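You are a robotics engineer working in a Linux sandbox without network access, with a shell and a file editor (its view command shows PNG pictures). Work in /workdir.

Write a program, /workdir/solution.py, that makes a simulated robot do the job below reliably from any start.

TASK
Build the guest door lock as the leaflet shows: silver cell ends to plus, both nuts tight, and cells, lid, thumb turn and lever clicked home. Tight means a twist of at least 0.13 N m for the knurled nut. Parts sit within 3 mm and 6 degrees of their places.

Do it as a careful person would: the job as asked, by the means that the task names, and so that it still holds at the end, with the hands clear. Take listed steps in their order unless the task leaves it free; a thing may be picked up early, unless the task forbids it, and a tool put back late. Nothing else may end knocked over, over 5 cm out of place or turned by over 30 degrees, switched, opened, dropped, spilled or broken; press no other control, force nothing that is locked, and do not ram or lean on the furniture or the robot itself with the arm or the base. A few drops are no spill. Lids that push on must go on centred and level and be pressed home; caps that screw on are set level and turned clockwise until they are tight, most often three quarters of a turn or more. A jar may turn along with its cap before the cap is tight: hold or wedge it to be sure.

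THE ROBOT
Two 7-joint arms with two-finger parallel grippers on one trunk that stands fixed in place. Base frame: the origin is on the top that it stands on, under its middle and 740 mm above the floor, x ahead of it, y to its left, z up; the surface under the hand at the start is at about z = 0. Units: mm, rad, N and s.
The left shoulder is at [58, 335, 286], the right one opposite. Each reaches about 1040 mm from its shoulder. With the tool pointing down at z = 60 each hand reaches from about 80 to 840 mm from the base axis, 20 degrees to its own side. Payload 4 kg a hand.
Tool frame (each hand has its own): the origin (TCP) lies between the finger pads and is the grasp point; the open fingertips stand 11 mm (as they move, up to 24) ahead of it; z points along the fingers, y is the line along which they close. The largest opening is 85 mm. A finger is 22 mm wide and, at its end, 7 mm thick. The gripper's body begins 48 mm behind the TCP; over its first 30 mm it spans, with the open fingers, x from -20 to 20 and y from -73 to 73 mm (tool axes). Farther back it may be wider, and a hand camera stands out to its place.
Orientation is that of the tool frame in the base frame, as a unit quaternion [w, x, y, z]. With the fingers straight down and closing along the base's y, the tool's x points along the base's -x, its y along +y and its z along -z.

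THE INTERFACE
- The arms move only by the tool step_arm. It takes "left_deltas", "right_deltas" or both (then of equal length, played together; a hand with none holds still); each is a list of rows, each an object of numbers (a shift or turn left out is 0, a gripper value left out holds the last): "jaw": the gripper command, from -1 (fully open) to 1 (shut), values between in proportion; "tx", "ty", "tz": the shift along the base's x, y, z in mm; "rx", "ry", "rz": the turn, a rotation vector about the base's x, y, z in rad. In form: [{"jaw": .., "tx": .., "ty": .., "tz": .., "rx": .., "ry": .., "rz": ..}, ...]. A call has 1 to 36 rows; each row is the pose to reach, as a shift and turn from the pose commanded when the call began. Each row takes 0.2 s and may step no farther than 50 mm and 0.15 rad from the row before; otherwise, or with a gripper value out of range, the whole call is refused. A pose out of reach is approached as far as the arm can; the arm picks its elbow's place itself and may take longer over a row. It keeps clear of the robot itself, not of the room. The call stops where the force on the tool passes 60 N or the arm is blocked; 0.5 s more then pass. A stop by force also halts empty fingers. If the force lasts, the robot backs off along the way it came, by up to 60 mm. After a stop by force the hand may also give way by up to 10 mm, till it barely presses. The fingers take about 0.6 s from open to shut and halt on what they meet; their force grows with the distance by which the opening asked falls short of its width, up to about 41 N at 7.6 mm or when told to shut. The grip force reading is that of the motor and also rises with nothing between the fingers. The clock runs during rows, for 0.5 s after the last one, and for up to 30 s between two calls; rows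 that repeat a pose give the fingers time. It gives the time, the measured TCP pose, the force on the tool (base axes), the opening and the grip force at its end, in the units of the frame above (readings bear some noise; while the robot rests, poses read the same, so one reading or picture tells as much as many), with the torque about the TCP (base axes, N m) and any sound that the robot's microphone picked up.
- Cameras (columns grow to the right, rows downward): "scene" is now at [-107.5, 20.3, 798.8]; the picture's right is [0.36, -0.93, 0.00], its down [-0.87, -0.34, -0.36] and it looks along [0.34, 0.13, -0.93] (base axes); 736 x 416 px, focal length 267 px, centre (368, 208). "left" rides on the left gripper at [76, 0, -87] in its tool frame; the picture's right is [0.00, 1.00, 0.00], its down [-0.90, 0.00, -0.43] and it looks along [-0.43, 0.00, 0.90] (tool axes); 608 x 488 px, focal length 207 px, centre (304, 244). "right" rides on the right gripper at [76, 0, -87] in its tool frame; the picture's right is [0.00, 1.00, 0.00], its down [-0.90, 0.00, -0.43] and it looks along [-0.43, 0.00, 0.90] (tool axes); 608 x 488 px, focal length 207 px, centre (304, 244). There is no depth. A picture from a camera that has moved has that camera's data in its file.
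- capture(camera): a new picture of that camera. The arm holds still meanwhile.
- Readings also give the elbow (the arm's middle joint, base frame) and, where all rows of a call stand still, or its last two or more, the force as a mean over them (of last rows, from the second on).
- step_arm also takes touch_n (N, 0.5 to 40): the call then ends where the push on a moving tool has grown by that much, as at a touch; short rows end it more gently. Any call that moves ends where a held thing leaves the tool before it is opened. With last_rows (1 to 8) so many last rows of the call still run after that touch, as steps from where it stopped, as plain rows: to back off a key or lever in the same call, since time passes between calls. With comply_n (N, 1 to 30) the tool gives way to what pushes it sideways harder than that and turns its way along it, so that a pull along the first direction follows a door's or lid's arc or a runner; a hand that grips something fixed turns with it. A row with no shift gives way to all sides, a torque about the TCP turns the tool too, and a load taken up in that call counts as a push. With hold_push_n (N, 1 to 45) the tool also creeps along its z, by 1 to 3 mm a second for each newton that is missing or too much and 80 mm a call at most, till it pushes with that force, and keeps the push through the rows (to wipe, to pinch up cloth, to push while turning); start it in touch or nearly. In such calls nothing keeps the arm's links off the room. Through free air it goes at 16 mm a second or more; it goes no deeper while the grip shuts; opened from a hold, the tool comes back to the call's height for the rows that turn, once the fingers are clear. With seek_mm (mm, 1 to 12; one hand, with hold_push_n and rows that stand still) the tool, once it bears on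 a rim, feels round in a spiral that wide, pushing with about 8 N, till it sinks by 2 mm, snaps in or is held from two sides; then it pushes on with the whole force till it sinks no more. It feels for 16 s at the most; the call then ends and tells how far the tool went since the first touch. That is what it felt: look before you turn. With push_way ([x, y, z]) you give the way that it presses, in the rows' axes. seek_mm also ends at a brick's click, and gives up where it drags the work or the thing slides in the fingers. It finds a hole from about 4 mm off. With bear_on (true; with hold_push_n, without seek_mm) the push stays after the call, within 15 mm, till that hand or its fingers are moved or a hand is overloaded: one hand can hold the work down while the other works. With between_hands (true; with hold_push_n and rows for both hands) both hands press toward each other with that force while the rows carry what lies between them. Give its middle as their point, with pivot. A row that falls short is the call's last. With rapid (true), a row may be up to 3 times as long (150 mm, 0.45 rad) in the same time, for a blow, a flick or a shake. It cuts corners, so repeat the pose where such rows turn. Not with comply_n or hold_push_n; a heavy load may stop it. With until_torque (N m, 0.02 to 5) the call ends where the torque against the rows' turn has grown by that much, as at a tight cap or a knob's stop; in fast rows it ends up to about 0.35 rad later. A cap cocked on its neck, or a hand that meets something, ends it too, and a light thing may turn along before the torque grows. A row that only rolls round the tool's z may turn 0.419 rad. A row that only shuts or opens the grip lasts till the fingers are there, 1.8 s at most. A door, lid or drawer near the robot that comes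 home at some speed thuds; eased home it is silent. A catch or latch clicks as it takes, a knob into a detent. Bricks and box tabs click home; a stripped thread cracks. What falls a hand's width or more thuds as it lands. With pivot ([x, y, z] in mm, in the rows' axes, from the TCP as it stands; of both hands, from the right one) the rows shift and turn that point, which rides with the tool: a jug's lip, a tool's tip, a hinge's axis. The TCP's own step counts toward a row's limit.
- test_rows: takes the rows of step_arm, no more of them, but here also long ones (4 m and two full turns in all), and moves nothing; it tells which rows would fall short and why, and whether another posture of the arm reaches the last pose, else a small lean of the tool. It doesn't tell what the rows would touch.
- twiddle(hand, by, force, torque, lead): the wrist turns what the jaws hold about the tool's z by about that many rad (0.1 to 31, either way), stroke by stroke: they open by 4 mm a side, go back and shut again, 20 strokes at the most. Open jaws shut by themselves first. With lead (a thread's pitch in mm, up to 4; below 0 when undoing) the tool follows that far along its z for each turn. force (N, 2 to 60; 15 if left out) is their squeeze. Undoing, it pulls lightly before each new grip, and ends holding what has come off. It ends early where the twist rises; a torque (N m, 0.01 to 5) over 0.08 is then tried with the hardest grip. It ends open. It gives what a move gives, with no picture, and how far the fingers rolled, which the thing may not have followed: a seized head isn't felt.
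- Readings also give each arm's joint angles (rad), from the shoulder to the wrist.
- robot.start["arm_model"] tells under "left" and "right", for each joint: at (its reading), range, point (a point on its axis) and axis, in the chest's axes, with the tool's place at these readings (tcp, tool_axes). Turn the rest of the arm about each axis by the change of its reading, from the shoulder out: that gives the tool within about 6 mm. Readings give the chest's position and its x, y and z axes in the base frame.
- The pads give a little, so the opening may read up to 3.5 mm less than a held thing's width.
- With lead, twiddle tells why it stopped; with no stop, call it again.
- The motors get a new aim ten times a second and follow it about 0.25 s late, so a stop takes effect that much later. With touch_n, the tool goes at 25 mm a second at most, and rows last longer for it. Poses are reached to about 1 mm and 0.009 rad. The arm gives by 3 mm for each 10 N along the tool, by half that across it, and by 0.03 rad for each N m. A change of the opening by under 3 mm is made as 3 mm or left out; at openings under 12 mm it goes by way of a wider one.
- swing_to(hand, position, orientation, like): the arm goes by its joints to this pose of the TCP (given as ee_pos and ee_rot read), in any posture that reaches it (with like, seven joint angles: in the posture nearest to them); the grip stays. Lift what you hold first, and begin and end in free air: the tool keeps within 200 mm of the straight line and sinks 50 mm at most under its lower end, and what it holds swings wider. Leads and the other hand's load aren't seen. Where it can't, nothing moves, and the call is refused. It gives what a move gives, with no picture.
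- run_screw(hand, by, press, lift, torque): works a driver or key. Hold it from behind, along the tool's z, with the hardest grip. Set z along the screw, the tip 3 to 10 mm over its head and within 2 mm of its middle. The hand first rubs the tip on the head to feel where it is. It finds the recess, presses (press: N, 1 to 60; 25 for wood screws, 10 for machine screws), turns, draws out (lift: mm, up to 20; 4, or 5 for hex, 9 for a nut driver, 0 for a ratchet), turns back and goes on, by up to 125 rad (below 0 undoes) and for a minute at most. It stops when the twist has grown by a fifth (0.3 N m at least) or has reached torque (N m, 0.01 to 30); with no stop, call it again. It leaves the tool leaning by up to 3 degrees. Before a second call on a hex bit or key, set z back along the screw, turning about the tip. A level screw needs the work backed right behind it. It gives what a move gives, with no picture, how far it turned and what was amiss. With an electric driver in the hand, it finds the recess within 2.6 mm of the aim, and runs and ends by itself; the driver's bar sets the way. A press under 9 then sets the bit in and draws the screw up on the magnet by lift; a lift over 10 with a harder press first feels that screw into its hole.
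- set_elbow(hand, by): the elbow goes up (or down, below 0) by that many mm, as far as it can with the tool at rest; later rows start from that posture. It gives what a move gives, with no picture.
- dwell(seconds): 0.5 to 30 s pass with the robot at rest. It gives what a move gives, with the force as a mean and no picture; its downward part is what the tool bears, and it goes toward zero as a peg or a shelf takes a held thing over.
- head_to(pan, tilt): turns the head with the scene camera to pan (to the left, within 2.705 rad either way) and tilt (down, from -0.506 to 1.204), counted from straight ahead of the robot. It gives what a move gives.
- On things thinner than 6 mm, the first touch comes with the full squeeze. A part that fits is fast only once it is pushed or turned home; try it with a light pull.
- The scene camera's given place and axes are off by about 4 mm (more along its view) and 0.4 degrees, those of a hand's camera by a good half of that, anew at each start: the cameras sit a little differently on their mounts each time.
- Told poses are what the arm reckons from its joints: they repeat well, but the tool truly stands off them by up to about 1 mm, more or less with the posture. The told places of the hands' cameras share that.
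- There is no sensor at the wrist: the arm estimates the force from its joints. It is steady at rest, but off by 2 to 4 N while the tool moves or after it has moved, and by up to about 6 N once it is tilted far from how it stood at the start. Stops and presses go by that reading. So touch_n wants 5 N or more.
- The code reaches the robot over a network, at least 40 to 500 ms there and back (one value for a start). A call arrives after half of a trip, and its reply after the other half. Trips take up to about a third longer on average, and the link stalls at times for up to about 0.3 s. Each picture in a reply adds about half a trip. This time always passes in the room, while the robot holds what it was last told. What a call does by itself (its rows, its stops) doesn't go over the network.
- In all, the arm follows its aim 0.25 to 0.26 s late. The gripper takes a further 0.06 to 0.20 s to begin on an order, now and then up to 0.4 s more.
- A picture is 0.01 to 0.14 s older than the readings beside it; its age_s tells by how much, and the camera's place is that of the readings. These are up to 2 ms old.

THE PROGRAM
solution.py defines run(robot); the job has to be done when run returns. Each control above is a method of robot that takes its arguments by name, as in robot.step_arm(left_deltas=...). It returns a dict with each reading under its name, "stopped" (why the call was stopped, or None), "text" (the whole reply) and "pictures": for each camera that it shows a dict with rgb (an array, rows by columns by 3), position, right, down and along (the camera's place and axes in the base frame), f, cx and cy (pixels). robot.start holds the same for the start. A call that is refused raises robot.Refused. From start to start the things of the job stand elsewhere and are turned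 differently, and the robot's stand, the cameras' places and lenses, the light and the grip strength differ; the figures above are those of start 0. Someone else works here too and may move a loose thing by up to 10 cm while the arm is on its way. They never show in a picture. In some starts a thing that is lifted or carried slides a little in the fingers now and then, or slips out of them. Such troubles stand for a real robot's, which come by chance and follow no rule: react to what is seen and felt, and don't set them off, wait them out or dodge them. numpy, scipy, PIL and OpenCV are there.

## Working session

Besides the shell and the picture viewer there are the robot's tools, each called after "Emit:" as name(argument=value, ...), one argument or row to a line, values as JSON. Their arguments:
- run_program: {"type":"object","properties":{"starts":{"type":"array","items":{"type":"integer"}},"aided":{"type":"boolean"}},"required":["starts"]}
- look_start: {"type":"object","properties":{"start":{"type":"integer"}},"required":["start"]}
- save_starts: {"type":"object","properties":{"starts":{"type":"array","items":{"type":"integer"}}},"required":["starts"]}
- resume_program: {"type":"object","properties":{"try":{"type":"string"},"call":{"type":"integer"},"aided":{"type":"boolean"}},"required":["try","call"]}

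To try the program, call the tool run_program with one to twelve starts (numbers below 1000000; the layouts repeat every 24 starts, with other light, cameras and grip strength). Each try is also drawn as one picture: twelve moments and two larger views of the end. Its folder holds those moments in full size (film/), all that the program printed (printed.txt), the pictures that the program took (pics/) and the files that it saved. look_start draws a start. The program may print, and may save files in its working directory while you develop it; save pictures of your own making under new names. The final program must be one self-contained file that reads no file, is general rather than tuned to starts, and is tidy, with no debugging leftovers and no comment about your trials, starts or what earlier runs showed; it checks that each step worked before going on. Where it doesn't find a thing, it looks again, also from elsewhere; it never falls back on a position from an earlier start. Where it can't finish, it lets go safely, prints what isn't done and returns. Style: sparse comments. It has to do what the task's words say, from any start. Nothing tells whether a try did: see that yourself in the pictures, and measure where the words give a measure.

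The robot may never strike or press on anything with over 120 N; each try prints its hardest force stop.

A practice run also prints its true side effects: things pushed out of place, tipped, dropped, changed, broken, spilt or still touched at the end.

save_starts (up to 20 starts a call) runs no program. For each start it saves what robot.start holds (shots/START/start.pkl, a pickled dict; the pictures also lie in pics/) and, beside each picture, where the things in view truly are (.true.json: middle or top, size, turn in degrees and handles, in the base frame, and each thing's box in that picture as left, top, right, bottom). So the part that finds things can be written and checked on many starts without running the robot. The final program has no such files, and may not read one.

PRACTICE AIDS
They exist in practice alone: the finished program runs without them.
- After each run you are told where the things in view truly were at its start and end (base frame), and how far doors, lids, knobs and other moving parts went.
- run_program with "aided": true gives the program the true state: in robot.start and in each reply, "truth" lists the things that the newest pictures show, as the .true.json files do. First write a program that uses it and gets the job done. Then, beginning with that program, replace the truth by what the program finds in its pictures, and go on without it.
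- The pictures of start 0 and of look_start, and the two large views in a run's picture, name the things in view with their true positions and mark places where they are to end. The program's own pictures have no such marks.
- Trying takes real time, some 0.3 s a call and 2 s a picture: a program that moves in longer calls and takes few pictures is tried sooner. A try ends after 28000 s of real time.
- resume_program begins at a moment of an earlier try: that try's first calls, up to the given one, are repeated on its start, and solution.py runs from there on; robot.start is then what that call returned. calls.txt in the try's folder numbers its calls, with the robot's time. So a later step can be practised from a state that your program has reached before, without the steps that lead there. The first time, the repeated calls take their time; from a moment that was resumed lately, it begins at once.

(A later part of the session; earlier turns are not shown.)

```bash
cd /workdir; cat src/k_bench.py src/m_search.py; cat dev/hook.py dev/sub.py dev/tv.sh
```

```text
# ---------------------------------------------------------------- the bench

CORNER, CELL, CELLS = np.array([-150.0, -1100.0]), 5.0, (210, 400)
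TALLEST = 340.0
GROUND = np.dstack([np.dstack(np.indices(CELLS)) * CELL + CORNER + CELL / 2, np.zeros(CELLS)])


def cells_of(points):
    return tuple(np.clip((points[:, :2] - CORNER) / CELL, 0, np.array(CELLS) - 1).astype(int).T)


def tips(tool, opening):
    return tool @ shift(z=tip_reach(opening))


class Bench:
    """What stands where, and the ways between it."""

    def __init__(self, robot):
        self.robot, self.reading = robot, robot.start
        self.arms = [Arm(self, side) for side in ('left', 'right')]
        self.body = Thing('body', np.eye(4), Shape(
            [post(*arm.shoulder[:2], 52, (0, 350), 'white') for arm in self.arms]
            + [post(0, 0, 56, (0, 120), 'grey'), box((-60, 60), 32, (0, 400), 'grey')]))
        self.door, self.fitted, self.loose = None, [], []
        self.missing = [Thing(kind, None) for kind in KIT]
        self.clutter = np.zeros(CELLS)  # how deep a place lies within things that are not of the kit
        self.bad_tools = []

    @property
    def middle(self):
        return self.door.pose[:3, 3] if self.door else np.array([300.0, 0, 0])

    def things(self, *but):
        return [t for t in [self.door] + self.fitted + self.loose if t and t not in but]

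    def other(self, arm):
        return self.arms[arm is self.arms[0]]

    def shunned(self, arm, tool):
        return any(arm is a and norm(tool[:3, 3] - t[:3, 3]) < 12 and angle_between(tool, t) < 0.2
                   for a, t in self.bad_tools)

    def crowding(self, tool, opening, *but):
        """How near the hand comes to things at this pose, as a cost."""
        points = apply(tool, gripper(round(opening, 1)).skin)
        gaps = np.array([t.gap(points, 8) for t in self.things(*but) if norm(t.middle - tool[:3, 3]) < 400] + [8])
        body = self.body.gap(points, 30)
        if gaps.min() < 0.7 or points[:, 2].min() < 1 or body < 6:
            return np.inf
        return 2 * ((1 - gaps / 8) ** 2).sum() + 2 * (1 - body / 30) + self.buried(points) / 8

    def buried(self, points):
        """How far the points lie under a safe height over the clutter."""
        depth = self.clutter[cells_of(points)]
        return (np.minimum(2 * depth + 50, TALLEST) - points[:, 2])[depth > 0].max(initial=0)

    def relief(self, *but):
        """A map of the heights of everything on the bench."""
        heights = np.minimum(2 * self.clutter + 20 * (self.clutter > 0), TALLEST)
        for thing in self.things(*but):
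            points = thing.skin
            np.maximum.at(heights, cells_of(points), points[:, 2])
        return maximum_filter(heights, 3)

    def free_spots(self, part):
        """Clear places on the bench, near the part and in easy reach."""
        points = GROUND.reshape(-1, 3)
        free = (self.relief(part) == 0) & (self.body.shape.distance(points) > 40).reshape(CELLS)
        room = distance_transform_edt(free).ravel() * CELL
        stretch = np.maximum(np.abs(cdist(points[:, :2], [arm.shoulder[:2] for arm in self.arms]) - 440) - 150, 0)
        merit = np.minimum(room, part.shape.radius + 60) - 0.1 * norm(points - part.middle, axis=1)
        merit -= 0.4 * np.maximum(150 - points[:, 0], 0) + 1000 * (room < part.shape.radius / 2 + 12)
        spots = []
        for far in [stretch.min(1)] * 3 + [stretch.max(1)] * 3:
            spots.append(points[(merit - far).argmax(), :2])
            merit[norm(points[:, :2] - spots[-1], axis=1) < 100] = -np.inf
        return spots

    def has_room(self, part, pose):
        points = apply(pose, part.shape.skin)
        return not self.clutter[cells_of(points)].any() and all(t.gap(points) > 12 for t in self.things(part))

    def go_over(self, arm, tool):
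        """Brings the empty hand to the travel height over a pose."""
        self.other(arm).park()
        joints = arm.joints_for(aloft(tool), tool)
        arm.rise()
        if np.abs(joints - arm.joints).max() < 0.25:
            return unstopped(arm.move(aloft(tool)))
        path = [arm.chain(q)[1] for q in np.linspace(arm.joints, joints, 12)[1:-1]]
        if any(self.buried(apply(pose, gripper(85.0).skin)) for pose in path):
            arm.park()
        arm.swing(aloft(tool), joints)

    def carry(self, arm, goal):
        """Takes the load to a pose, low over what lies on the way. It is turned half way there."""
        self.other(arm).park()
        first, last = arm.joints, arm.joints_for(goal)
        route = lambda a, b, count: [arm.chain(q)[1] for q in np.linspace(a, b, count)]
        path = route(first, last, 20)
        spin = sum(rotvec(inv(a) @ b)[2] for a, b in zip(path, path[1:])) * arm.signs[6]
        before, after = (first + last) / 2, (first + last) / 2
        if abs(spin) > 0.35:
            before[6], after[6] = np.clip(before[6] + np.array([-spin, spin]) / 2, -2.9, 2.9)
        count = len(line(path[0], path[1:], 2.0, np.inf)) // 20 + 2
        path = route(first, before, count) + route(before, after, 15) + route(after, last, count)
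        heights = maximum_filter(self.relief(arm.load), 7).clip(28)
        points = np.vstack([gripper(round(arm.opening)).skin[::3], apply(arm.hold, arm.load.shape.skin)])
        needs = []
        for pose in path:
            world = apply(pose, points)
            needs.append(min(300, pose[2, 3] + 12 + (heights[cells_of(world)] - world[:, 2]).max()))
        needs = np.r_[max(needs[0], arm.tool[2, 3] + 20), needs[1:count], max(needs[count:-count]), needs[-count:]]
        needs[-1] = max(needs[-1], goal[2, 3])
        rows = np.arange(len(needs))
        levels = (maximum_filter(needs, 3) - 14 * np.abs(rows - rows[:, None])).max(1)
        there, on_from = ([raised(pose, z - pose[2, 3]) for pose, z in zip(path[part], levels[part])]
                          for part in (slice(count), slice(-count, None)))
        up = raised(arm.tool, levels[0] - arm.tool[2, 3])
        poses = line(arm.tool, [up], 12) + line(up, there[1:], 45)
        if after[6] != before[6]:
            unstopped(arm.rows(poses))
            arm.roll(after[6] - before[6])
            poses = []
        poses += line(poses[-1] if poses else arm.tool, on_from[1:], 45) + line(on_from[-1], [goal], 15)
        unstopped(arm.rows(poses + [goal] * 2))

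    def look_from(self, arm, tool):
        self.go_over(arm, tool)
        unstopped(arm.move(tool, rest=2, opening=85))
        return arm.look()

    def viewpoint(self, arms, x, y, z, yaws):
        """The easiest arm and tool pose for a picture of that spot."""
        best = np.inf, None, None
        for (rank, yaw), arm in itertools.product(enumerate(yaws), arms):
            tool = flat(x, y, z, yaw) @ DOWN @ shift(x=-40)
            cost = arm.posture(aloft(tool), tool)[1] + 0.4 * rank + norm(tool[:2, 3] - arm.shoulder[:2]) / 500
            if cost < best[0]:
                cost += 3 * self.crowding(tool, 85.0)
                best = min(best, (cost, arm, tool), key=lambda entry: entry[0])
        return best[1:]

# ---------------------------------------------------------------- keeping track of things

SURE, LIKELY = 1.2, 0.7
GLANCES = np.array([0, 0.6, -0.6, 1.2, -1.2, 1.6, -1.6])


def turned(thing, angle, axis=Z):
    """The thing, turned about one of its own axes."""
    centre = thing.shape.middle + [2.5 * (thing.kind == 'holder'), 0, 0]
    return Thing(thing.kind, thing.pose @ shift(*centre) @ turn(*angle * axis) @ shift(*-centre))


def best_of(thing, canvases):
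    """The pictures that show most of a thing."""
    counts = np.array([len(canvas.gains(thing)[0]) for canvas in canvases])
    return [canvases[k] for k in np.argsort(-counts)[:4] if counts[k] >= counts.max() / 6]


class Lookout(Bench):
    def canvases(self, views, *but):
        return [Canvas(view, self.things(*but)) for view in views]

    def base_of(self, thing):
        """What the thing stands in or on, if anything."""
        kind, place = STANDS.get(thing.kind, (None, None))
        return next((t for t in self.loose if t.kind == kind and abs(thing.pose[2, 2]) > 0.9
                     and t.gap(thing.skin) < 1), None)

    def riders(self, base):
        return [t for t in self.loose if self.base_of(t) is base]

    def forget(self, thing):
        for gone in [t for t in self.loose if t is thing] + self.riders(thing):
            self.loose.remove(gone)
            self.missing.append(gone)

    def note(self, thing):
        self.missing.remove(thing)
        self.loose.append(thing)
        near = norm(GROUND - thing.middle, axis=2) < thing.shape.radius + 20
        if self.clutter[near].max(initial=0) < thing.shape.radius + 15:
            self.clutter[near] = 0

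    def match(self, thing, canvases, *but):
        """How well the pictures bear a thing out, up to 2."""
        edges = edge_support(thing, [canvas.view for canvas in canvases], self.things(thing, *but))
        thing.dbg = colour_match(thing, canvases), edges, strangeness(thing, canvases)  # dbg
        if thing.kind in STANDS and abs(thing.pose[2, 2]) > 0.9:
            return 3 * edges
        return colour_match(thing, canvases) + edges - strangeness(thing, canvases)

    def orient(self, thing, canvases):
        """Turns a thing whose ends differ the way that the pictures show. Tells whether it was otherwise."""
        count = {'board': 4, 'holder': 2, 'cell': 2, 'cover': 2, 'lid': 2}.get(thing.kind, 1)
        if count == 1:
            return False
        options = [turned(thing, 2 * pi * k / count) for k in range(count)]
        scores = np.array([lettering(t, [c.view for c in canvases]) if t.kind == 'lid' else self.match(t, canvases, thing)
                           for t in options])
        thing.margin = np.diff(np.sort(scores)[-2:])[0]  # dbg
        scores[0] += 0.003
        thing.pose = options[scores.argmax()].pose
        return scores.argmax() > 0

    def examine(self, thing, canvases, give=0.0):
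        """Fits a lying thing to the pictures that show most of it. Its height may be off by give."""
        canvases = best_of(thing, canvases)
        views, others = [canvas.view for canvas in canvases], self.things(thing)
        frame, tilt = shift(*thing.middle), give / thing.shape.radius
        span = max(8, thing.shape.radius / 6)
        sweep(thing, views, others, frame, (span, span, 0, 0, 0, min(0.2, span / thing.shape.radius)))
        for _ in range(2):
            fit([thing], views, others, [play(thing, frame, (5, 5, 0.2 + give), (tilt, tilt, 0.2))], (4, 3, 2, 1.5))
            if not self.orient(thing, canvases) and not give:
                break
        if thing.kind == 'cell':
            thing.pose = turned(thing, -np.arctan2(*thing.pose[2, 1:3]), X).pose
        return self.match(thing, canvases)

    def floor_under(self, points):
        """The heights of what lies under the points."""
        eye = points.mean(0) + 1e6 * UP
        rays = (points - eye) / norm(points - eye, axis=1)[:, None]
        far = eye[2] / -rays[:, 2]
        for thing in self.things():
            met, reach, *_ = thing.cast(eye, rays, far)
            far[met] = reach
        return eye[2] + far * rays[:, 2]

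    def resting(self, kind, pose):
        """The poses in which a thing might come to rest there, each with how far its height is in doubt."""
        points = apply(pose, SHAPES[kind].skin)
        floor, centre = self.floor_under(points), points.mean(0)
        levels = np.unique(np.percentile(floor, (10, 70), method='nearest').round())
        found = [(raised(pose, level - points[:, 2].min()), 0) for level in levels]
        if 1 < np.ptp(floor) < SHAPES[kind].radius / 2:
            x, y, _ = (points - centre).T
            rise, *tilts = linprog([1, 2, 2, 2, 2], -np.c_[np.ones(len(x)), y, -x, -y, x], points[:, 2] - floor,
                                   bounds=[(None, None)] + [(0, 0.3)] * 4).x
            tilt = turn(tilts[0] - tilts[2], tilts[1] - tilts[3])
            found.append((shift(*centre + rise * UP) @ tilt @ shift(*-centre) @ pose, 2))
        return found

    def sightings(self, kind, canvases, ground, fresh):
        """Where a thing seems to be, as (match, thing), best first. While fresh, things lie as they were laid out."""
        base, place = STANDS.get(kind, (None, None))
        stands = [Thing(kind, t.pose @ same @ place) for t in self.loose if t.kind == base for same in alike(base)]
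        found = [(self.match(t, best_of(t, canvases)), t) for t in stands]
        ups = RESTS[kind][:(kind not in PINS) + (kind == 'lever') if fresh else None]
        count = 2 + 2 * sum(t.kind == kind for t in self.missing)
        seeds = sorted([s for up in ups for s in likely_poses(kind, up, canvases, ground, count)], key=lambda s: -s[0])
        for score, seed in seeds[:count + len(ups)]:
            for pose, give in self.resting(kind, seed) if score > max(0.0, 0.3 * seeds[0][0]) else []:
                guess = Thing(kind, pose)
                found.append((self.examine(guess, canvases, give) - 0.03 * give, guess))
        found.sort(key=lambda pair: -pair[0])
        self.log.append((kind, fresh, [(q, t, 0) for q, t in found]))  # dbg
        return [(match, t) for k, (match, t) in enumerate(found) if all(t.gap(u.skin) > 0 for _, u in found[:k])]

    def ground(self, centre, reach):
        """A grid of points around a centre, on top of what is known to lie there."""
        axes = [np.arange(c - r, c + r, 3.0) for c, r in zip(centre[:2], np.broadcast_to(reach, 2))]
        plan = np.stack(np.meshgrid(*axes, indexing='ij'), -1)
        heights = minimum_filter(self.relief(), 5) * (self.clutter == 0)
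        return np.dstack([plan, heights[cells_of(plan.reshape(-1, 2))].reshape(plan.shape[:2])])

    def search(self, canvases, centre, reach, fresh=False):
        """Finds what is missing within reach of a point, the sure and large things first. Returns the doubtful."""
        while True:
            ground, kinds = self.ground(centre, reach), [t.kind for t in self.missing]
            seen = {kind: self.sightings(kind, canvases, ground, fresh) for kind in dict.fromkeys(kinds)}
            pool = [pair for kind, found in seen.items() for pair in found[:kinds.count(kind)] if pair[0] > LIKELY]
            if not pool:
                return seen
            least, taken = min(SURE, max(match for match, _ in pool) - 0.15), []
            for match, guess in sorted(pool, key=lambda pair: -pair[1].shape.radius):
                if match > least and all(t.gap(guess.skin) > 3 for t in taken):
                    thing = next(t for t in self.missing if t.kind == guess.kind)
                    thing.pose = guess.pose
                    thing.dbg, thing.margin = guess.dbg, getattr(guess, 'margin', 9)  # dbg
                    self.note(thing)
                    taken.append(thing)
            for canvas in canvases:
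                canvas.paint(*taken)

    def map_clutter(self, canvases):
        """Marks the ground that nothing known explains, and all that lies behind large patches of it."""
        points = GROUND.reshape(-1, 3)
        odd, weights = np.zeros(len(points)), np.full(len(points), 0.01)
        for canvas in canvases:
            seen, at, weight = canvas.locate(points)
            odd[seen] += weight * (1 - canvas.explained[at])
            weights[seen] += weight
        odd = cv2.morphologyEx(np.uint8(odd > 0.6 * weights).reshape(CELLS), cv2.MORPH_OPEN, np.ones((3, 3)))
        _, labels, stats, _ = cv2.connectedComponentsWithStats(odd)
        large = np.uint8(odd * (stats[labels, cv2.CC_STAT_AREA] > 600))
        centre, size = ((self.middle[:2] - CORNER) / CELL)[::-1], CELLS[::-1]
        behind = np.maximum.accumulate(cv2.warpPolar(large, (300, 720), centre, 300, cv2.WARP_FILL_OUTLIERS), 1)
        behind = cv2.warpPolar(behind, size, centre, 300, cv2.WARP_INVERSE_MAP | cv2.WARP_FILL_OUTLIERS)
        self.clutter = CELL * distance_transform_edt(odd | behind)

    def overview(self, pan=0.0):
        for arm in self.arms:
            arm.park()
        self.robot.head_to(pan=pan, tilt=1.1)
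        return View(self.robot.capture(camera='scene')['pictures']['scene'], self)

    def find_door(self):
        for pan in (0.0, -0.5, 0.5):
            view = self.overview(pan)
            canvases, found = self.canvases([view]), []
            for (_, pose), flip in itertools.product(likely_poses('door', Z, canvases, GROUND + 25 * UP, 2), (0, pi)):
                door = Thing('door', raised(pose, -25) @ turn(z=flip))
                sweep(door, [view], [], door.pose, (20, 20, 0, 0, 0, 0.08))
                fit([door], [view], [], [play(door, door.pose, (10, 10, 0.1), (0, 0, 0.1))])
                found.append((colour_match(door, canvases) + edge_support(door, [view], []), door))
            match, door = max(found, key=lambda pair: pair[0])
            if match > 1:
                self.door = door
                return view
        raise Trouble('the door is not to be seen')

    def view_door(self, arm):
        """Poses for pictures of the door at four turns of the hand."""
        door, tools = self.door, []
        for quarter, wanted in enumerate((40, -110, -70, 80)):
            yaw = yaw_of(door.pose) + quarter * pi / 2
            for x in sorted(np.arange(-180, 181, 20), key=lambda x: abs(x - wanted)):
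                tool = self.viewpoint([arm], *apply(door.pose, (x, 0, 0))[:2], 150, (yaw, yaw + 0.5, yaw - 0.5))[1]
                if tool is not None:
                    tools.append(tool)
                    break
        return tools

    def calibrate(self, views):
        """Finds the door, and where the cameras truly sit on the hands."""
        door, hands = self.door, [v.hand for v in views]
        plays = lambda: ([play(door, door.pose, (10, 10, 0.3), (0, 0, 0.05))]
                         + [play(arm.camera, MOUNT, (2, 2, 3), 0.004) for arm in self.arms])
        sweep(door, views, [], door.pose, (18, 18, 0, 0, 0, 0.04), 19)
        for _ in range(3):
            fit([door] + hands, views, [], plays(), (8, 6, 5, 4))
        fit([door] + hands, views, [], plays() + [play(hand, hand.pose, 0.4, 0.001) for hand in hands])
        print('door', door.pose[:3, 3], np.degrees(yaw_of(door.pose)), edge_support(door, views, []), *[untwist(inv(MOUNT) @ arm.camera.pose) * [1, 1, 1, 1e3, 1e3, 1e3] for arm in self.arms])  # dbg

    def pictures(self, stops):
        """Pictures from these (arm, tool pose) pairs, as far as they can be reached."""
        views, stops = [], [(arm, tool) for arm, tool in stops if arm]
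        for arm, tool in sorted(stops, key=lambda s: (s[0].parked, s[0].sign, s[0].posture(aloft(s[1]), s[1])[0][6])):
            with contextlib.suppress(Trouble):
                views.append(self.look_from(arm, tool))
        return views

    def tour(self, spots, z):
        """Stops for pictures of spots, given from the door. The hand looks at the far ones from beyond them."""
        return [self.viewpoint(self.arms, *self.middle[:2] + (x, y), z, pi * (x > 0) + GLANCES) for x, y in spots]

    def survey(self):
        overview = self.find_door()
        stops = self.tour(itertools.product((190, -120), (-460, -230, 230, 460)), 230)
        stops += [(arm, tool) for arm in self.arms for tool in self.view_door(arm)]
        self.map_clutter(self.canvases([overview]))
        views = self.pictures(stops)
        self.calibrate(views)
        for _ in range(2):
            rests = [t for t in self.loose if t.kind == 'rest']
            for thing in [t for t in self.loose if t.kind in GRIPS and any(rest.gap(t.skin) < 3 for rest in rests)]:
                self.forget(thing)
            canvases = self.canvases(views)
            self.search(canvases, self.middle + (40, 0, 0), (350, 650), fresh=True)
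        self.map_clutter(canvases)
        print('missing', [t.kind for t in self.missing], 'weak', [(t.kind, round(float(sum(t.dbg[:2]) - t.dbg[2]), 2)) for t in self.loose if sum(t.dbg[:2]) - t.dbg[2] < 0.9 and t.kind not in STANDS])  # dbg

    def look_round(self, point):
        """Searches near a point, from two sides."""
        arms = [arm for arm in self.arms if not arm.parked]
        stops = []
        for yaw in (0, pi):
            stop = self.viewpoint(arms, *point[:2], 170, yaw + GLANCES)
            stops.append(stop if stop[0] else self.viewpoint(self.arms, *point[:2], 210, yaw + GLANCES))
        canvases = self.canvases(self.pictures(stops))
        if canvases:
            self.search(canvases, point, 170)

    def hunt(self, kind):
        """The loose things of a kind. Failing any, it looks where one was, then all over the bench."""
        known = lambda: [t for t in self.loose if t.kind == kind]
        leads = [t.middle for t in self.missing if t.kind == kind and t.pose is not None]
        for offset, z in ((0, 210), (60, 170), (-60, 170), (None, None)):
            for lead in leads:
                if not known():
                    trace('look near', kind, lead)  # dbg
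                    self.look_round(lead)
            if known() or z is None:
                break
            trace('look all over', kind)  # dbg
            spots = itertools.product((170 + offset / 2, -140 + offset), np.linspace(-480, 480, 5) + offset)
            canvases = self.canvases(self.pictures(self.tour(spots, z)))
            leads = [t.middle for _, t in self.search(canvases, self.middle, (450, 750)).get(kind, [])[:3]]
            self.map_clutter(canvases)
        if not known():
            raise Trouble(f'the {kind} is not to be found')
        return known()

    def confirm(self, part, view):
        """Fits a part to a close picture, and looks for neighbours that have gone. Tells whether all is as it was."""
        canvas, = self.canvases([view])
        gone = [t for t in self.loose if canvas.lacks(t)]
        for thing in gone:
            trace('gone', thing.kind, thing.middle)  # dbg
            self.forget(thing)
        if gone:
            self.search(self.canvases([view]), part.middle, 250)
            return False
        base = self.base_of(part) or part
        first, riders = base.pose, self.riders(base)
        self.forget(base)
        canvases = self.canvases([view])
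        match = self.examine(base, canvases, 2.0 * (self.floor_under(base.skin).max() > 1))
        others = self.sightings(base.kind, canvases, self.ground(base.middle, 130), False)
        trace('  confirm', base.kind, round(float(match), 2), np.array(base.dbg), untwist(inv(first) @ base.pose)[[0, 1, 2, 5]], [round(float(q), 2) for q, _ in others[:2]], SPY.off(base))  # dbg
        if others and others[0][0] > max(match + 0.2, LIKELY + 0.1):
            match, base.pose = others[0][0], others[0][1].pose
        if match < LIKELY - 0.1:
            raise Lost(part, 'it is not where it was')
        self.note(base)
        for rider in riders:
            rider.pose = base.pose @ inv(first) @ rider.pose
            self.note(rider)
        if base is not part and self.match(part, canvases) < 0.4:
            raise Lost(part, 'it is not where it was')
        return norm((base.pose - first)[:3, 3]) < 5 and angle_between(base.pose, first) < 0.25


import pickle as _pk, time as _tm, traceback as _tb
Lookout.log=type('L',(),{'append':lambda s,x:0})()
NAMES={'spring cassette':'cassette','lock circuit board':'board','square spindle':'spindle','brass tailpiece':'tailpiece','cell holder':'holder','lock cover':'cover','lock cell':'cell','knurled nut':'nut','battery lid':'lid','thumb turn':'thumb turn','door lever':'lever','lever rest':'rest','cell rest':'rest','spindle block':'block'}
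class _Spy:
    def __init__(s, robot):
        s._r=robot; s.start=robot.start; s.Refused=robot.Refused; s.log=[]; s.last=robot.start; s.n=0; s.truth=robot.start.get('truth'); s.f=open('trace.txt','w'); s.t0=_tm.time()
    def off(s,part):
        c=[t for t in s.truth or [] if NAMES.get(t['name'])==part.kind]
        if not c: return ''
        t=min(c,key=lambda t:norm(part.middle-t['centre']))
        return f"TRUE{np.round(t['centre']-part.middle,1)} yaw{t['yaw']} tilt{t['tilt']} z{t['foot_top_z']}"
    def __getattr__(s,name):
        def f(**k):
            try: r=getattr(s._r,name)(**k)
            except s.Refused as e:
                s.f.write(f'   REFUSED {name} {e}\n'); raise
            s.n+=1
            if r.get('truth') is not None: s.truth=r['truth']
            if name=='capture':
                c=k['camera']; s.log.append(dict(n=s.n,h=c,pic=r['pictures'][c],last={a:b for a,b in s.last.items() if a not in('pictures','text','arm_model')},truth=r.get('truth'),tag=globals().get('TAG')))
                s.f.write(f'{s.n} capture {c} #{len(s.log)-1}\n')
            elif name=='test_rows': s.f.write(f"{s.n} test {r['text'][:150]}\n")
            else:
                s.last=r; h=k.get('hand') or ('left' if 'left_deltas' in k else 'right')
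                known=('time','left_','right_','chest','head pan','left joints','right joints')
                extra=' | '.join(l for l in r['text'].split('\n') if not l.startswith(known))
                o={a:b for a,b in k.items() if not a.endswith('deltas') and a not in('hand','like','orientation','position')}
                s.f.write(f"{s.n} t{r['time']} {name[:5]} {h[0]} {o or ''} p{r[h+'_ee_pos']} F{r[h+'_contact_force']} w{r[h+'_opening']} g{r[h+'_finger_force']} ey{r[h+'_elbow'][1]} {extra.replace('the force on the tool changed by as much as was asked','TOUCH').split('; the commanded')[0][:330]}\n")
            s.f.flush()
            return r
        return f
_print=print
def print(*a):
    _print(*a); SPY.f.write('## '+' '.join(map(str,a))+'\n')
def trace(*a): SPY.f.write('## '+' '.join(map(str,a))+'\n')
_run=run
def run(robot):
    global SPY
    SPY=_Spy(robot); np.set_printoptions(precision=2,suppress=True,linewidth=170)
    try: globals().get('trial',_run)(SPY)
    finally:
        _pk.dump(dict(log=SPY.log,start=robot.start,extra=globals().get('EXTRA')),open('log.pkl','wb'))
        _print('real %.0f s, cpu %.0f s'%(_tm.time()-SPY.t0,_tm.process_time()))
def sub(f,a,b):
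    f=f if f.startswith('/') else [p for p in __import__('glob').glob(f'/workdir/src/{f}_*.py')][0]
    s=open(f).read(); assert s.count(a)==1,(f,a,s.count(a)); open(f,'w').write(s.replace(a,b))
#!/bin/bash
# tv.sh run 'pattern' nlines [all]
f=/workdir/runs/$1/trace.txt; n=$(grep -n -E "$2" $f | sed -n "${5:-1}p" | cut -d: -f1)
if [ "$4" = all ]; then tail -n +$n $f; else tail -n +$n $f | grep -E "^##|capture|REFUSED|heard|left the|blocked" ; fi | head -$3 | sed -e 's/  */ /g' -e 's/\[ /[/g' -e 's/^## //' -e 's/stops so far[^|]*//' -e 's/ (left hand)//; s/ (right hand)//' -e 's/stopped in row/row/' -e 's/^[0-9]* capture//' | cut -c1-${W:-190}
```

```bash
cd /workdir; cp -r src old/src4; W=210 dev/tv.sh 020_start73 'plan lid' 90 all
```

```text
plan lid direct right 1.7 lean 0.00 0.00 70 [258.54 -542.29 25.17] [295.2 -141.89 86.14] TRUE[-0.5 -0.7 0.7] yaw111.0 tilt0 z[0.0, 26.0]
459 t1406.6 step_ l p[333.5, -5.9, 211.1] F[1.4, 1.6, 0.0] w85.2 g0.1 ey255.0 
460 t1409.8 swing l p[526.9, 235.8, 649.1] F[1.4, 2.7, 1.7] w85.2 g0.0 ey331.0 
461 t1414.1 swing r p[258.0, -541.9, 209.9] F[2.3, -0.8, -1.0] w85.2 g0.0 ey-360.9 
462 t1415.9 step_ r p[258.3, -542.3, 91.5] F[1.6, -0.4, 0.3] w85.2 g0.0 ey-441.0 
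 right #87
confirm lid 1.78 [0.95 0.84 0. ] [-0.43 0.86 0.01 -0. ] [1.73] TRUE[0.1 0. 0.7] yaw111.0 tilt0 z[0.0, 26.0]
464 t1418.9 step_ r p[258.2, -543.4, 91.5] F[1.3, 0.2, 0.6] w70.5 g0.0 ey-441.0 
465 t1422.5 step_ r {'touch_n': 9} p[257.8, -543.0, 24.7] F[2.0, -0.3, -1.2] w70.5 g0.0 ey-498.1 
at [-0.04 0.08 0.48 -0. 0. -0. ]
466 t1424.3 step_ r p[257.8, -543.0, 24.6] F[1.7, -0.7, -0.8] w56.0 g42.6 ey-498.1 
467 t1428.7 step_ r p[359.8, -353.0, 65.9] F[1.3, 0.2, -1.3] w56.0 g42.7 ey-336.9 
468 t1437.7 swing r p[360.0, -353.0, 65.5] F[0.9, -0.8, -1.0] w56.0 g41.9 ey-338.9 
469 t1441.8 step_ r p[294.4, -142.0, 127.3] F[1.5, -0.6, -1.6] w56.0 g42.9 ey-259.0 
 right #88
in hand [-0.14 -0.29 -0.83 -0.01 -0.68 -0.02] [0.46, 0.41] TRUE[0.4 -0.5 -0.1] yaw-89.0 tilt0 z[102.0, 128.0]
471 t1443.9 step_ r p[295.1, -144.8, 116.3] F[1.5, 0.4, 0.1] w56.0 g42.7 ey-255.9 
472 t1446.1 step_ r {'touch_n': 8} p[295.1, -142.5, 96.8] F[0.2, -0.6, -0.4] w56.0 g42.6 ey-241.9 
473 t1448.2 step_ r {'touch_n': 7} p[295.1, -141.8, 87.1] F[2.7, -1.2, 1.6] w56.0 g42.6 ey-233.9 row 6: TOUCH
474 t1449.8 step_ r {'touch_n': 12} p[294.8, -141.5, 85.9] F[1.1, 1.2, -1.8] w56.0 g42.3 ey-233.0 heard: snap | row 4: TOUCH
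heights [1.64 0.44] [-0.15 0.98] [1.1 1.2 -1.8]
475 t1451.8 step_ r {'touch_n': 30} p[294.8, -141.5, 85.7] F[1.4, -0.1, -0.9] w56.0 g41.9 ey-236.0 row 6: TOUCH
click 30 0.2 ['heard: snap']
476 t1453.5 step_ r p[294.9, -141.5, 85.7] F[2.2, -0.9, -0.4] w60.8 g0.0 ey-236.0 
477 t1455.3 step_ r p[295.3, -142.0, 110.8] F[1.3, 0.5, -0.2] w60.8 g0.1 ey-252.9 
478 t1456.6 step_ r p[295.2, -142.3, 146.8] F[1.7, -0.8, -2.3] w60.8 g0.0 ey-276.1 
479 t1458.6 step_ r p[295.2, -142.5, 145.2] F[1.4, -0.3, -2.5] w84.8 g0.1 ey-274.0 
 right #89
481 t1461.2 step_ r p[294.5, -210.6, 146.9] F[2.1, 0.1, -0.8] w84.8 g0.1 ey-303.9 
 right #90
seated [-0.9 -0.43 0.62 -0.5 -0.36 -0.24] support 0.57 TRUE[-0.2 -0.1 0.7] yaw-90.0 tilt0 z[61.0, 87.0]
plan thumb turn direct right 1.2 lean 0.00 0.00 26.2 [420.67 -185.52 32.03] [295.09 7.51 118.91] TRUE[0.3 -1.5 0.6] yaw164.0 tilt0 z[0.0, 22.0]
483 t1463.5 step_ r p[295.1, -212.1, 209.7] F[2.2, 1.2, -0.5] w84.8 g0.1 ey-331.0 
484 t1469.7 swing r p[420.3, -186.0, 210.3] F[2.7, -0.4, -0.3] w84.8 g0.0 ey-287.9 
485 t1471.5 step_ r p[420.9, -185.1, 90.6] F[3.2, -0.3, -0.3] w84.8 g0.0 ey-257.0 
 right #91
confirm thumb turn 1.28 [0.92 0.43 0.07] [-0.99 1.05 -0.01 0.05] [1.26] TRUE[-0.3 -0.2 0.6] yaw164.0 tilt0 z[0.0, 22.0]
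487 t1474.9 step_ r p[421.8, -187.0, 91.6] F[1.0, 1.0, -0.7] w26.0 g0.1 ey-260.9 
488 t1478.2 step_ r {'touch_n': 9} p[420.4, -186.4, 31.5] F[1.6, -2.2, -1.4] w26.0 g0.2 ey-241.9 
at [-1. -0.17 0.51 -0. 0. 0. ]
489 t1480.0 step_ r p[420.7, -186.4, 31.9] F[1.5, -1.9, -1.8] w12.0 g42.8 ey-243.1 
490 t1483.3 step_ r p[376.8, -80.2, 104.6] F[1.3, -1.4, -0.6] w12.0 g42.7 ey-208.0 
491 t1489.4 swing r p[376.6, -80.2, 104.9] F[1.0, 0.6, -0.6] w12.0 g42.8 ey-211.9 
492 t1492.5 step_ r p[295.1, 6.6, 146.4] F[2.4, -0.2, -0.2] w12.0 g43.0 ey-190.9 
 right #92
in hand [0.35 0.04 0.1 -0.01 -0.74 -0.06] [0.56, 0.54] TRUE[-0.3 -0.5 1.6] yaw-90.0 tilt0 z[115.0, 137.0]
494 t1494.4 step_ r p[295.4, 6.7, 137.5] F[1.7, 0.6, -0.5] w12.0 g43.0 ey-188.8 
495 t1495.4 step_ r p[295.0, 6.1, 137.4] F[1.5, 0.1, -1.1] w12.0 g42.4 ey-190.8 
496 t1498.0 step_ r {'touch_n': 7} p[295.1, 6.6, 120.6] F[1.1, -0.3, 0.0] w12.0 g42.7 ey-181.8 row 9: TOUCH
497 t1499.6 step_ r {'touch_n': 12} p[295.0, 7.1, 119.1] F[1.6, 0.6, -1.3] w12.0 g42.9 ey-180.1 heard: snap | row 4: TOUCH
heights [1.32 -0.18] [0.12 0.84] [1.6 0.6 -1.3]
498 t1501.8 step_ r {'touch_n': 30} p[295.0, 7.1, 118.9] F[1.0, -0.4, -0.8] w12.0 g43.3 ey-182.0 row 7: TOUCH
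click 30 -0.4 ['heard: snap']
499 t1503.4 step_ r p[294.9, 6.2, 118.9] F[1.7, -0.6, -1.3] w16.8 g0.1 ey-182.1 
500 t1505.2 step_ r p[294.9, 6.1, 144.7] F[1.8, -0.6, -2.1] w16.8 g0.2 ey-197.0 
501 t1506.2 step_ r p[294.6, 6.0, 148.6] F[1.7, 0.1, -1.0] w16.8 g0.0 ey-198.9 
502 t1508.6 step_ r p[295.2, 6.1, 149.9] F[1.0, -0.6, 0.2] w85.2 g0.0 ey-197.9 
 right #93
504 t1511.3 step_ r p[294.2, -63.5, 149.1] F[1.0, 0.7, -0.4] w85.2 g0.1 ey-239.9 
 right #94
seated [-1.08 -0.14 -0.6 0.25 -0.28 -0.42] support 0.61 TRUE[-0.1 0.5 0.7] yaw-90.0 tilt0 z[87.0, 109.0]
plan lever handover left 14.2 lean 0.03 0.00 26.5 [489.63 66.44 28.34] [295.06 51.51 134.36] TRUE[-0.1 -1.2 -0.4] yaw71.0 tilt90 z[-4.0, 26.0]
506 t1521.1 step_ r p[293.7, -64.0, 210.1] F[1.2, -0.7, -1.2] w85.2 g0.1 ey-271.0 
507 t1524.8 swing r p[525.9, -235.5, 649.3] F[0.2, -0.8, -1.2] w85.2 g0.1 ey-327.0 
508 t1527.4 swing l p[489.3, 66.3, 209.2] F[1.8, 1.3, 1.5] w85.2 g0.1 ey228.7 
509 t1529.2 step_ l p[489.7, 66.3, 91.7] F[1.2, 1.4, -0.1] w85.2 g0.0 ey206.0 
 left #95
confirm lever 1.52 [0.96 0.61 0.05] [-0.04 0.23 -0.48 -0. ] [1.52] TRUE[-1.2 -1.3 -0.3] yaw71.0 tilt90 z[-4.0, 26.0]
511 t1532.5 step_ l p[491.1, 66.7, 91.3] F[1.9, -0.3, 0.2] w26.8 g0.0 ey206.0 
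512 t1535.9 step_ l {'touch_n': 9} p[491.8, 66.3, 28.2] F[-0.6, 2.3, 0.7] w26.8 g0.0 ey188.0 
at [0.05 -0.82 0.09 -0. -0. -0. ]
513 t1537.5 step_ l p[491.7, 66.3, 28.4] F[-0.6, 2.4, 1.5] w13.2 g43.3 ey188.0 
514 t1540.8 step_ l p[406.7, 45.2, 126.8] F[2.4, 0.1, -1.0] w13.2 g42.9 ey295.1 
515 t1547.1 swing l p[407.6, 45.0, 126.4] F[2.9, 1.3, -2.7] w12.8 g42.9 ey295.1 
516 t1550.2 step_ l p[361.4, 10.0, 253.0] F[0.6, -0.6, -3.1] w12.8 g42.5 ey364.1 
 left #96
in hand [-0.1 -0.12 -0.22 -0.32 0.05 0.23] [0.55, 0.49] TRUE[0.8 -1. 0.9] yaw91.0 tilt45 z[204.0, 255.0]
518 t1554.5 swing r p[436.1, -58.3, 297.4] F[0.3, 0.3, 1.5] w85.2 g0.1 ey-317.0 
519 t1556.1 step_ r p[435.8, -37.1, 276.0] F[1.3, 0.7, 1.6] w45.2 g0.1 ey-309.9 
 right #97
seen by taker 0.6685988327874893 [-0.16 2.57 -4.51 0. 0.01 0. ] TRUE[2.2 -3.6 4.4] yaw91.0 tilt45 z[204.0, 255.0]
521 t1557.8 step_ r p[434.9, -30.6, 269.2] F[1.1, -0.4, 1.2] w45.2 g0.1 ey-308.0 
522 t1560.4 step_ r {'touch_n': 9} p[435.2, -6.5, 243.6] F[1.4, 0.3, 0.1] w45.2 g0.2 ey-298.0 
523 t1562.2 step_ r p[435.4, -6.8, 243.9] F[1.8, 0.8, 0.4] w26.0 g42.9 ey-297.9 
524 t1564.0 step_ l p[361.6, 9.8, 253.1] F[0.7, -1.3, -1.3] w32.5 g0.0 ey364.1 
525 t1565.8 step_ l p[362.0, 74.0, 316.6] F[1.8, 2.1, -1.2] w32.5 g0.1 ey356.0 
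526 t1569.8 swing l p[526.4, 235.4, 649.3] F[1.1, 2.7, 1.7] w32.5 g0.1 ey332.1 
527 t1572.1 step_ r p[329.3, 28.8, 207.3] F[2.1, 0.5, -2.2] w26.0 g43.4 ey-235.0 
528 t1581.8 swing r p[329.7, 28.9, 207.3] F[1.7, 1.1, -1.6] w26.0 g42.7 ey-242.0 
529 t1584.2 step_ r p[294.0, 51.2, 176.6] F[2.6, -0.6, -1.7] w26.0 g42.9 ey-169.9 
```

```bash
cd /workdir; W=230 dev/tv.sh 020_start79 'plan spindle' 75 all; ls runs/020_start79 runs/020_start79/film
```

```text
plan spindle direct right 0.9 lean 0.00 0.00 22 [407.17 251.59 79.68] [244.72 1.22 118.62] TRUE[0.8 0.4 1. ] yaw-76.0 tilt0 z[6.0, 76.0]
99 t239.3 step_ r p[242.1, -149.4, 210.2] F[-0.3, 0.0, -4.0] w85.1 g0.0 ey-330.0 
100 t244.6 swing r p[406.8, 251.5, 209.9] F[-1.2, -0.2, -1.0] w85.1 g0.0 ey-21.1 
101 t246.3 step_ r p[406.9, 251.6, 116.3] F[0.6, 0.6, -0.7] w85.1 g0.1 ey-17.9 
 right #23
confirm block 1.49 [0.82 0.68 0.01] [0.23 0.5 -0.05 -0. ] [1.45] TRUE[1. -0.2 1.1] yaw-76.0 tilt0 z[0.0, 26.0]
103 t248.7 step_ r p[407.6, 251.9, 115.9] F[0.5, -0.4, -1.1] w22.0 g0.0 ey-16.9 
104 t251.0 step_ r {'touch_n': 9} p[405.7, 251.8, 79.2] F[0.6, 0.8, -1.5] w22.0 g0.0 ey-12.0 
at [0.34 -0.89 0.42 0.01 -0. 0. ]
105 t252.5 step_ r p[406.8, 251.9, 80.8] F[-0.2, 1.1, -1.2] w7.9 g25.8 ey-12.0 
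106 t256.0 step_ r p[315.2, 117.0, 146.7] F[0.4, 1.5, -2.4] w0.0 g21.0 ey-117.9 row 15: the held thing left the tool
spindle: it slipped out
look near spindle [315.44 117.05 105.82]
107 t257.1 step_ r p[314.8, 116.6, 210.1] F[0.0, 0.5, -3.3] w0.0 g21.2 ey-139.9 
108 t263.0 swing r p[275.6, 117.3, 210.3] F[0.3, 0.6, -2.7] w0.0 g20.8 ey-143.0 
109 t264.5 step_ r p[274.7, 116.7, 169.8] F[0.0, 0.1, -2.0] w85.1 g0.2 ey-129.0 
 right #24
111 t265.9 step_ r p[275.5, 116.7, 209.9] F[0.3, 0.3, -2.3] w84.8 g0.1 ey-144.0 
112 t276.2 swing r p[355.4, 117.4, 210.0] F[0.3, 0.4, -3.1] w85.1 g0.0 ey-131.0 
113 t277.7 step_ r p[355.6, 117.1, 170.2] F[-0.9, 0.2, -0.8] w85.1 g0.0 ey-119.1 
 right #25
look all over spindle
115 t279.7 step_ r p[355.1, 116.2, 209.9] F[0.0, 1.8, -3.5] w84.8 g0.0 ey-132.0 
116 t292.2 swing r p[145.0, -579.8, 210.2] F[1.4, 0.8, -2.3] w85.1 g0.1 ey-341.2 
117 t293.4 step_ r p[144.0, -580.9, 209.9] F[1.3, 0.0, -2.1] w85.1 g0.1 ey-342.0 
 right #26
119 t298.7 swing r p[374.6, -99.9, 209.8] F[0.1, -1.8, -1.6] w85.1 g0.0 ey-264.8 
120 t300.0 step_ r p[374.9, -100.4, 210.2] F[-0.1, -1.1, -1.3] w85.1 g0.1 ey-263.9 
 right #27
122 t303.1 swing r p[374.7, -340.4, 210.0] F[0.5, 0.4, -2.2] w85.1 g0.0 ey-334.0 
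123 t304.3 step_ r p[374.7, -340.1, 209.9] F[0.6, 0.4, -1.9] w85.1 g0.0 ey-334.1 
 right #28
125 t307.4 swing r p[374.3, -580.4, 209.9] F[-1.0, 1.0, -1.8] w85.1 g0.0 ey-414.9 
126 t308.7 step_ r p[375.4, -579.7, 210.0] F[-1.6, 1.2, -1.3] w85.1 g0.0 ey-415.1 
 right #29
128 t315.0 swing r p[144.5, 139.7, 209.5] F[1.4, 0.0, -1.2] w84.8 g0.0 ey-138.1 
129 t316.3 step_ r p[144.4, 139.9, 210.0] F[1.0, 0.0, -1.1] w85.1 g0.0 ey-138.1 
 right #30
131 t319.2 swing r p[144.4, -100.1, 210.5] F[0.7, 2.4, -1.1] w85.1 g0.1 ey-339.9 
132 t320.5 step_ r p[144.3, -100.1, 209.5] F[1.1, 1.4, -1.2] w84.8 g0.0 ey-337.8 
 right #31
134 t325.1 swing r p[526.9, -235.7, 648.9] F[-2.3, 2.1, -2.3] w85.1 g0.1 ey-327.9 
135 t332.2 swing l p[374.7, 140.4, 209.8] F[-0.2, -1.4, -1.6] w85.1 g0.2 ey280.1 
136 t333.5 step_ l p[374.9, 139.2, 210.0] F[0.2, -0.7, -1.1] w85.1 g0.1 ey278.8 
 left #32
138 t336.7 swing l p[374.5, 380.2, 210.0] F[0.4, -1.0, -1.0] w85.1 g0.1 ey344.9 
139 t338.0 step_ l p[374.6, 379.9, 209.8] F[0.6, -1.1, -1.0] w85.1 g0.1 ey343.9 
 left #33
look near spindle [406.64 251.69 39.92]
141 t342.8 swing l p[366.3, 251.3, 210.0] F[0.8, -0.3, -0.3] w85.1 g0.0 ey320.9 
142 t344.3 step_ l p[367.0, 252.1, 169.7] F[-0.9, -3.0, -0.8] w85.1 g0.1 ey315.1 
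 left #34
144 t345.7 step_ l p[367.0, 252.0, 210.3] F[1.2, -0.8, -0.9] w85.1 g0.1 ey322.0 
145 t354.1 swing l p[439.2, 273.7, 210.0] F[0.1, 0.3, -2.1] w85.1 g0.0 ey322.0 
146 t355.6 step_ l p[439.7, 274.5, 169.6] F[0.4, 0.6, -1.6] w85.1 g0.1 ey320.1 
 left #35
spindle: there is no way to take it
look near spindle [318.09 126.77 4.01]
148 t361.6 step_ l p[440.3, 275.2, 210.9] F[2.5, 1.7, -0.8] w85.1 g0.0 ey323.1 
149 t371.5 swing l p[278.2, 126.9, 210.1] F[-2.6, -0.8, -0.9] w85.1 g0.1 ey304.1 
150 t372.9 step_ l p[277.7, 127.0, 169.8] F[-0.2, 0.3, -2.3] w85.1 g0.1 ey283.1 
 left #36
152 t374.3 step_ l p[278.2, 126.7, 210.2] F[1.6, -1.8, -1.5] w85.1 g0.0 ey304.1 
153 t384.7 swing l p[358.1, 126.6, 210.6] F[0.5, -2.0, 0.7] w85.1 g0.0 ey279.0 
154 t386.2 step_ l p[358.1, 127.3, 169.1] F[0.6, -1.1, -1.8] w85.1 g0.0 ey265.1 
 left #37
look all over spindle
156 t388.5 step_ l p[357.6, 126.8, 211.2] F[0.0, -0.8, -0.9] w85.1 g0.1 ey279.9 
157 t398.3 swing l p[374.4, 139.2, 209.8] F[0.5, -0.6, -2.6] w85.1 g0.0 ey280.8 
158 t399.6 step_ l p[375.4, 140.4, 209.8] F[0.7, -1.6, -0.5] w85.1 g0.1 ey280.9 
 left #38
160 t402.8 swing l p[374.5, 380.1, 209.9] F[0.7, -0.8, -1.0] w85.1 g0.0 ey345.2 
161 t404.1 step_ l p[374.6, 379.8, 209.9] F[0.7, -1.3, -1.2] w85.1 g0.1 ey345.2 
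 left #39
163 t408.2 swing l p[526.2, 235.3, 649.1] F[0.7, 0.1, -1.6] w85.1 g0.0 ey333.0 
runs/020_start79:
calls.txt
film
film.png
log.pkl
pics
printed.txt
solution.py
trace.txt

runs/020_start79/film:
00_0s.png
01_46s.png
02_93s.png
03_158s.png
04_223s.png
05_315s.png
06_443s.png
07_635s.png
08_882s.png
09_1048s.png
10_1237s.png
11_1393s.png
```

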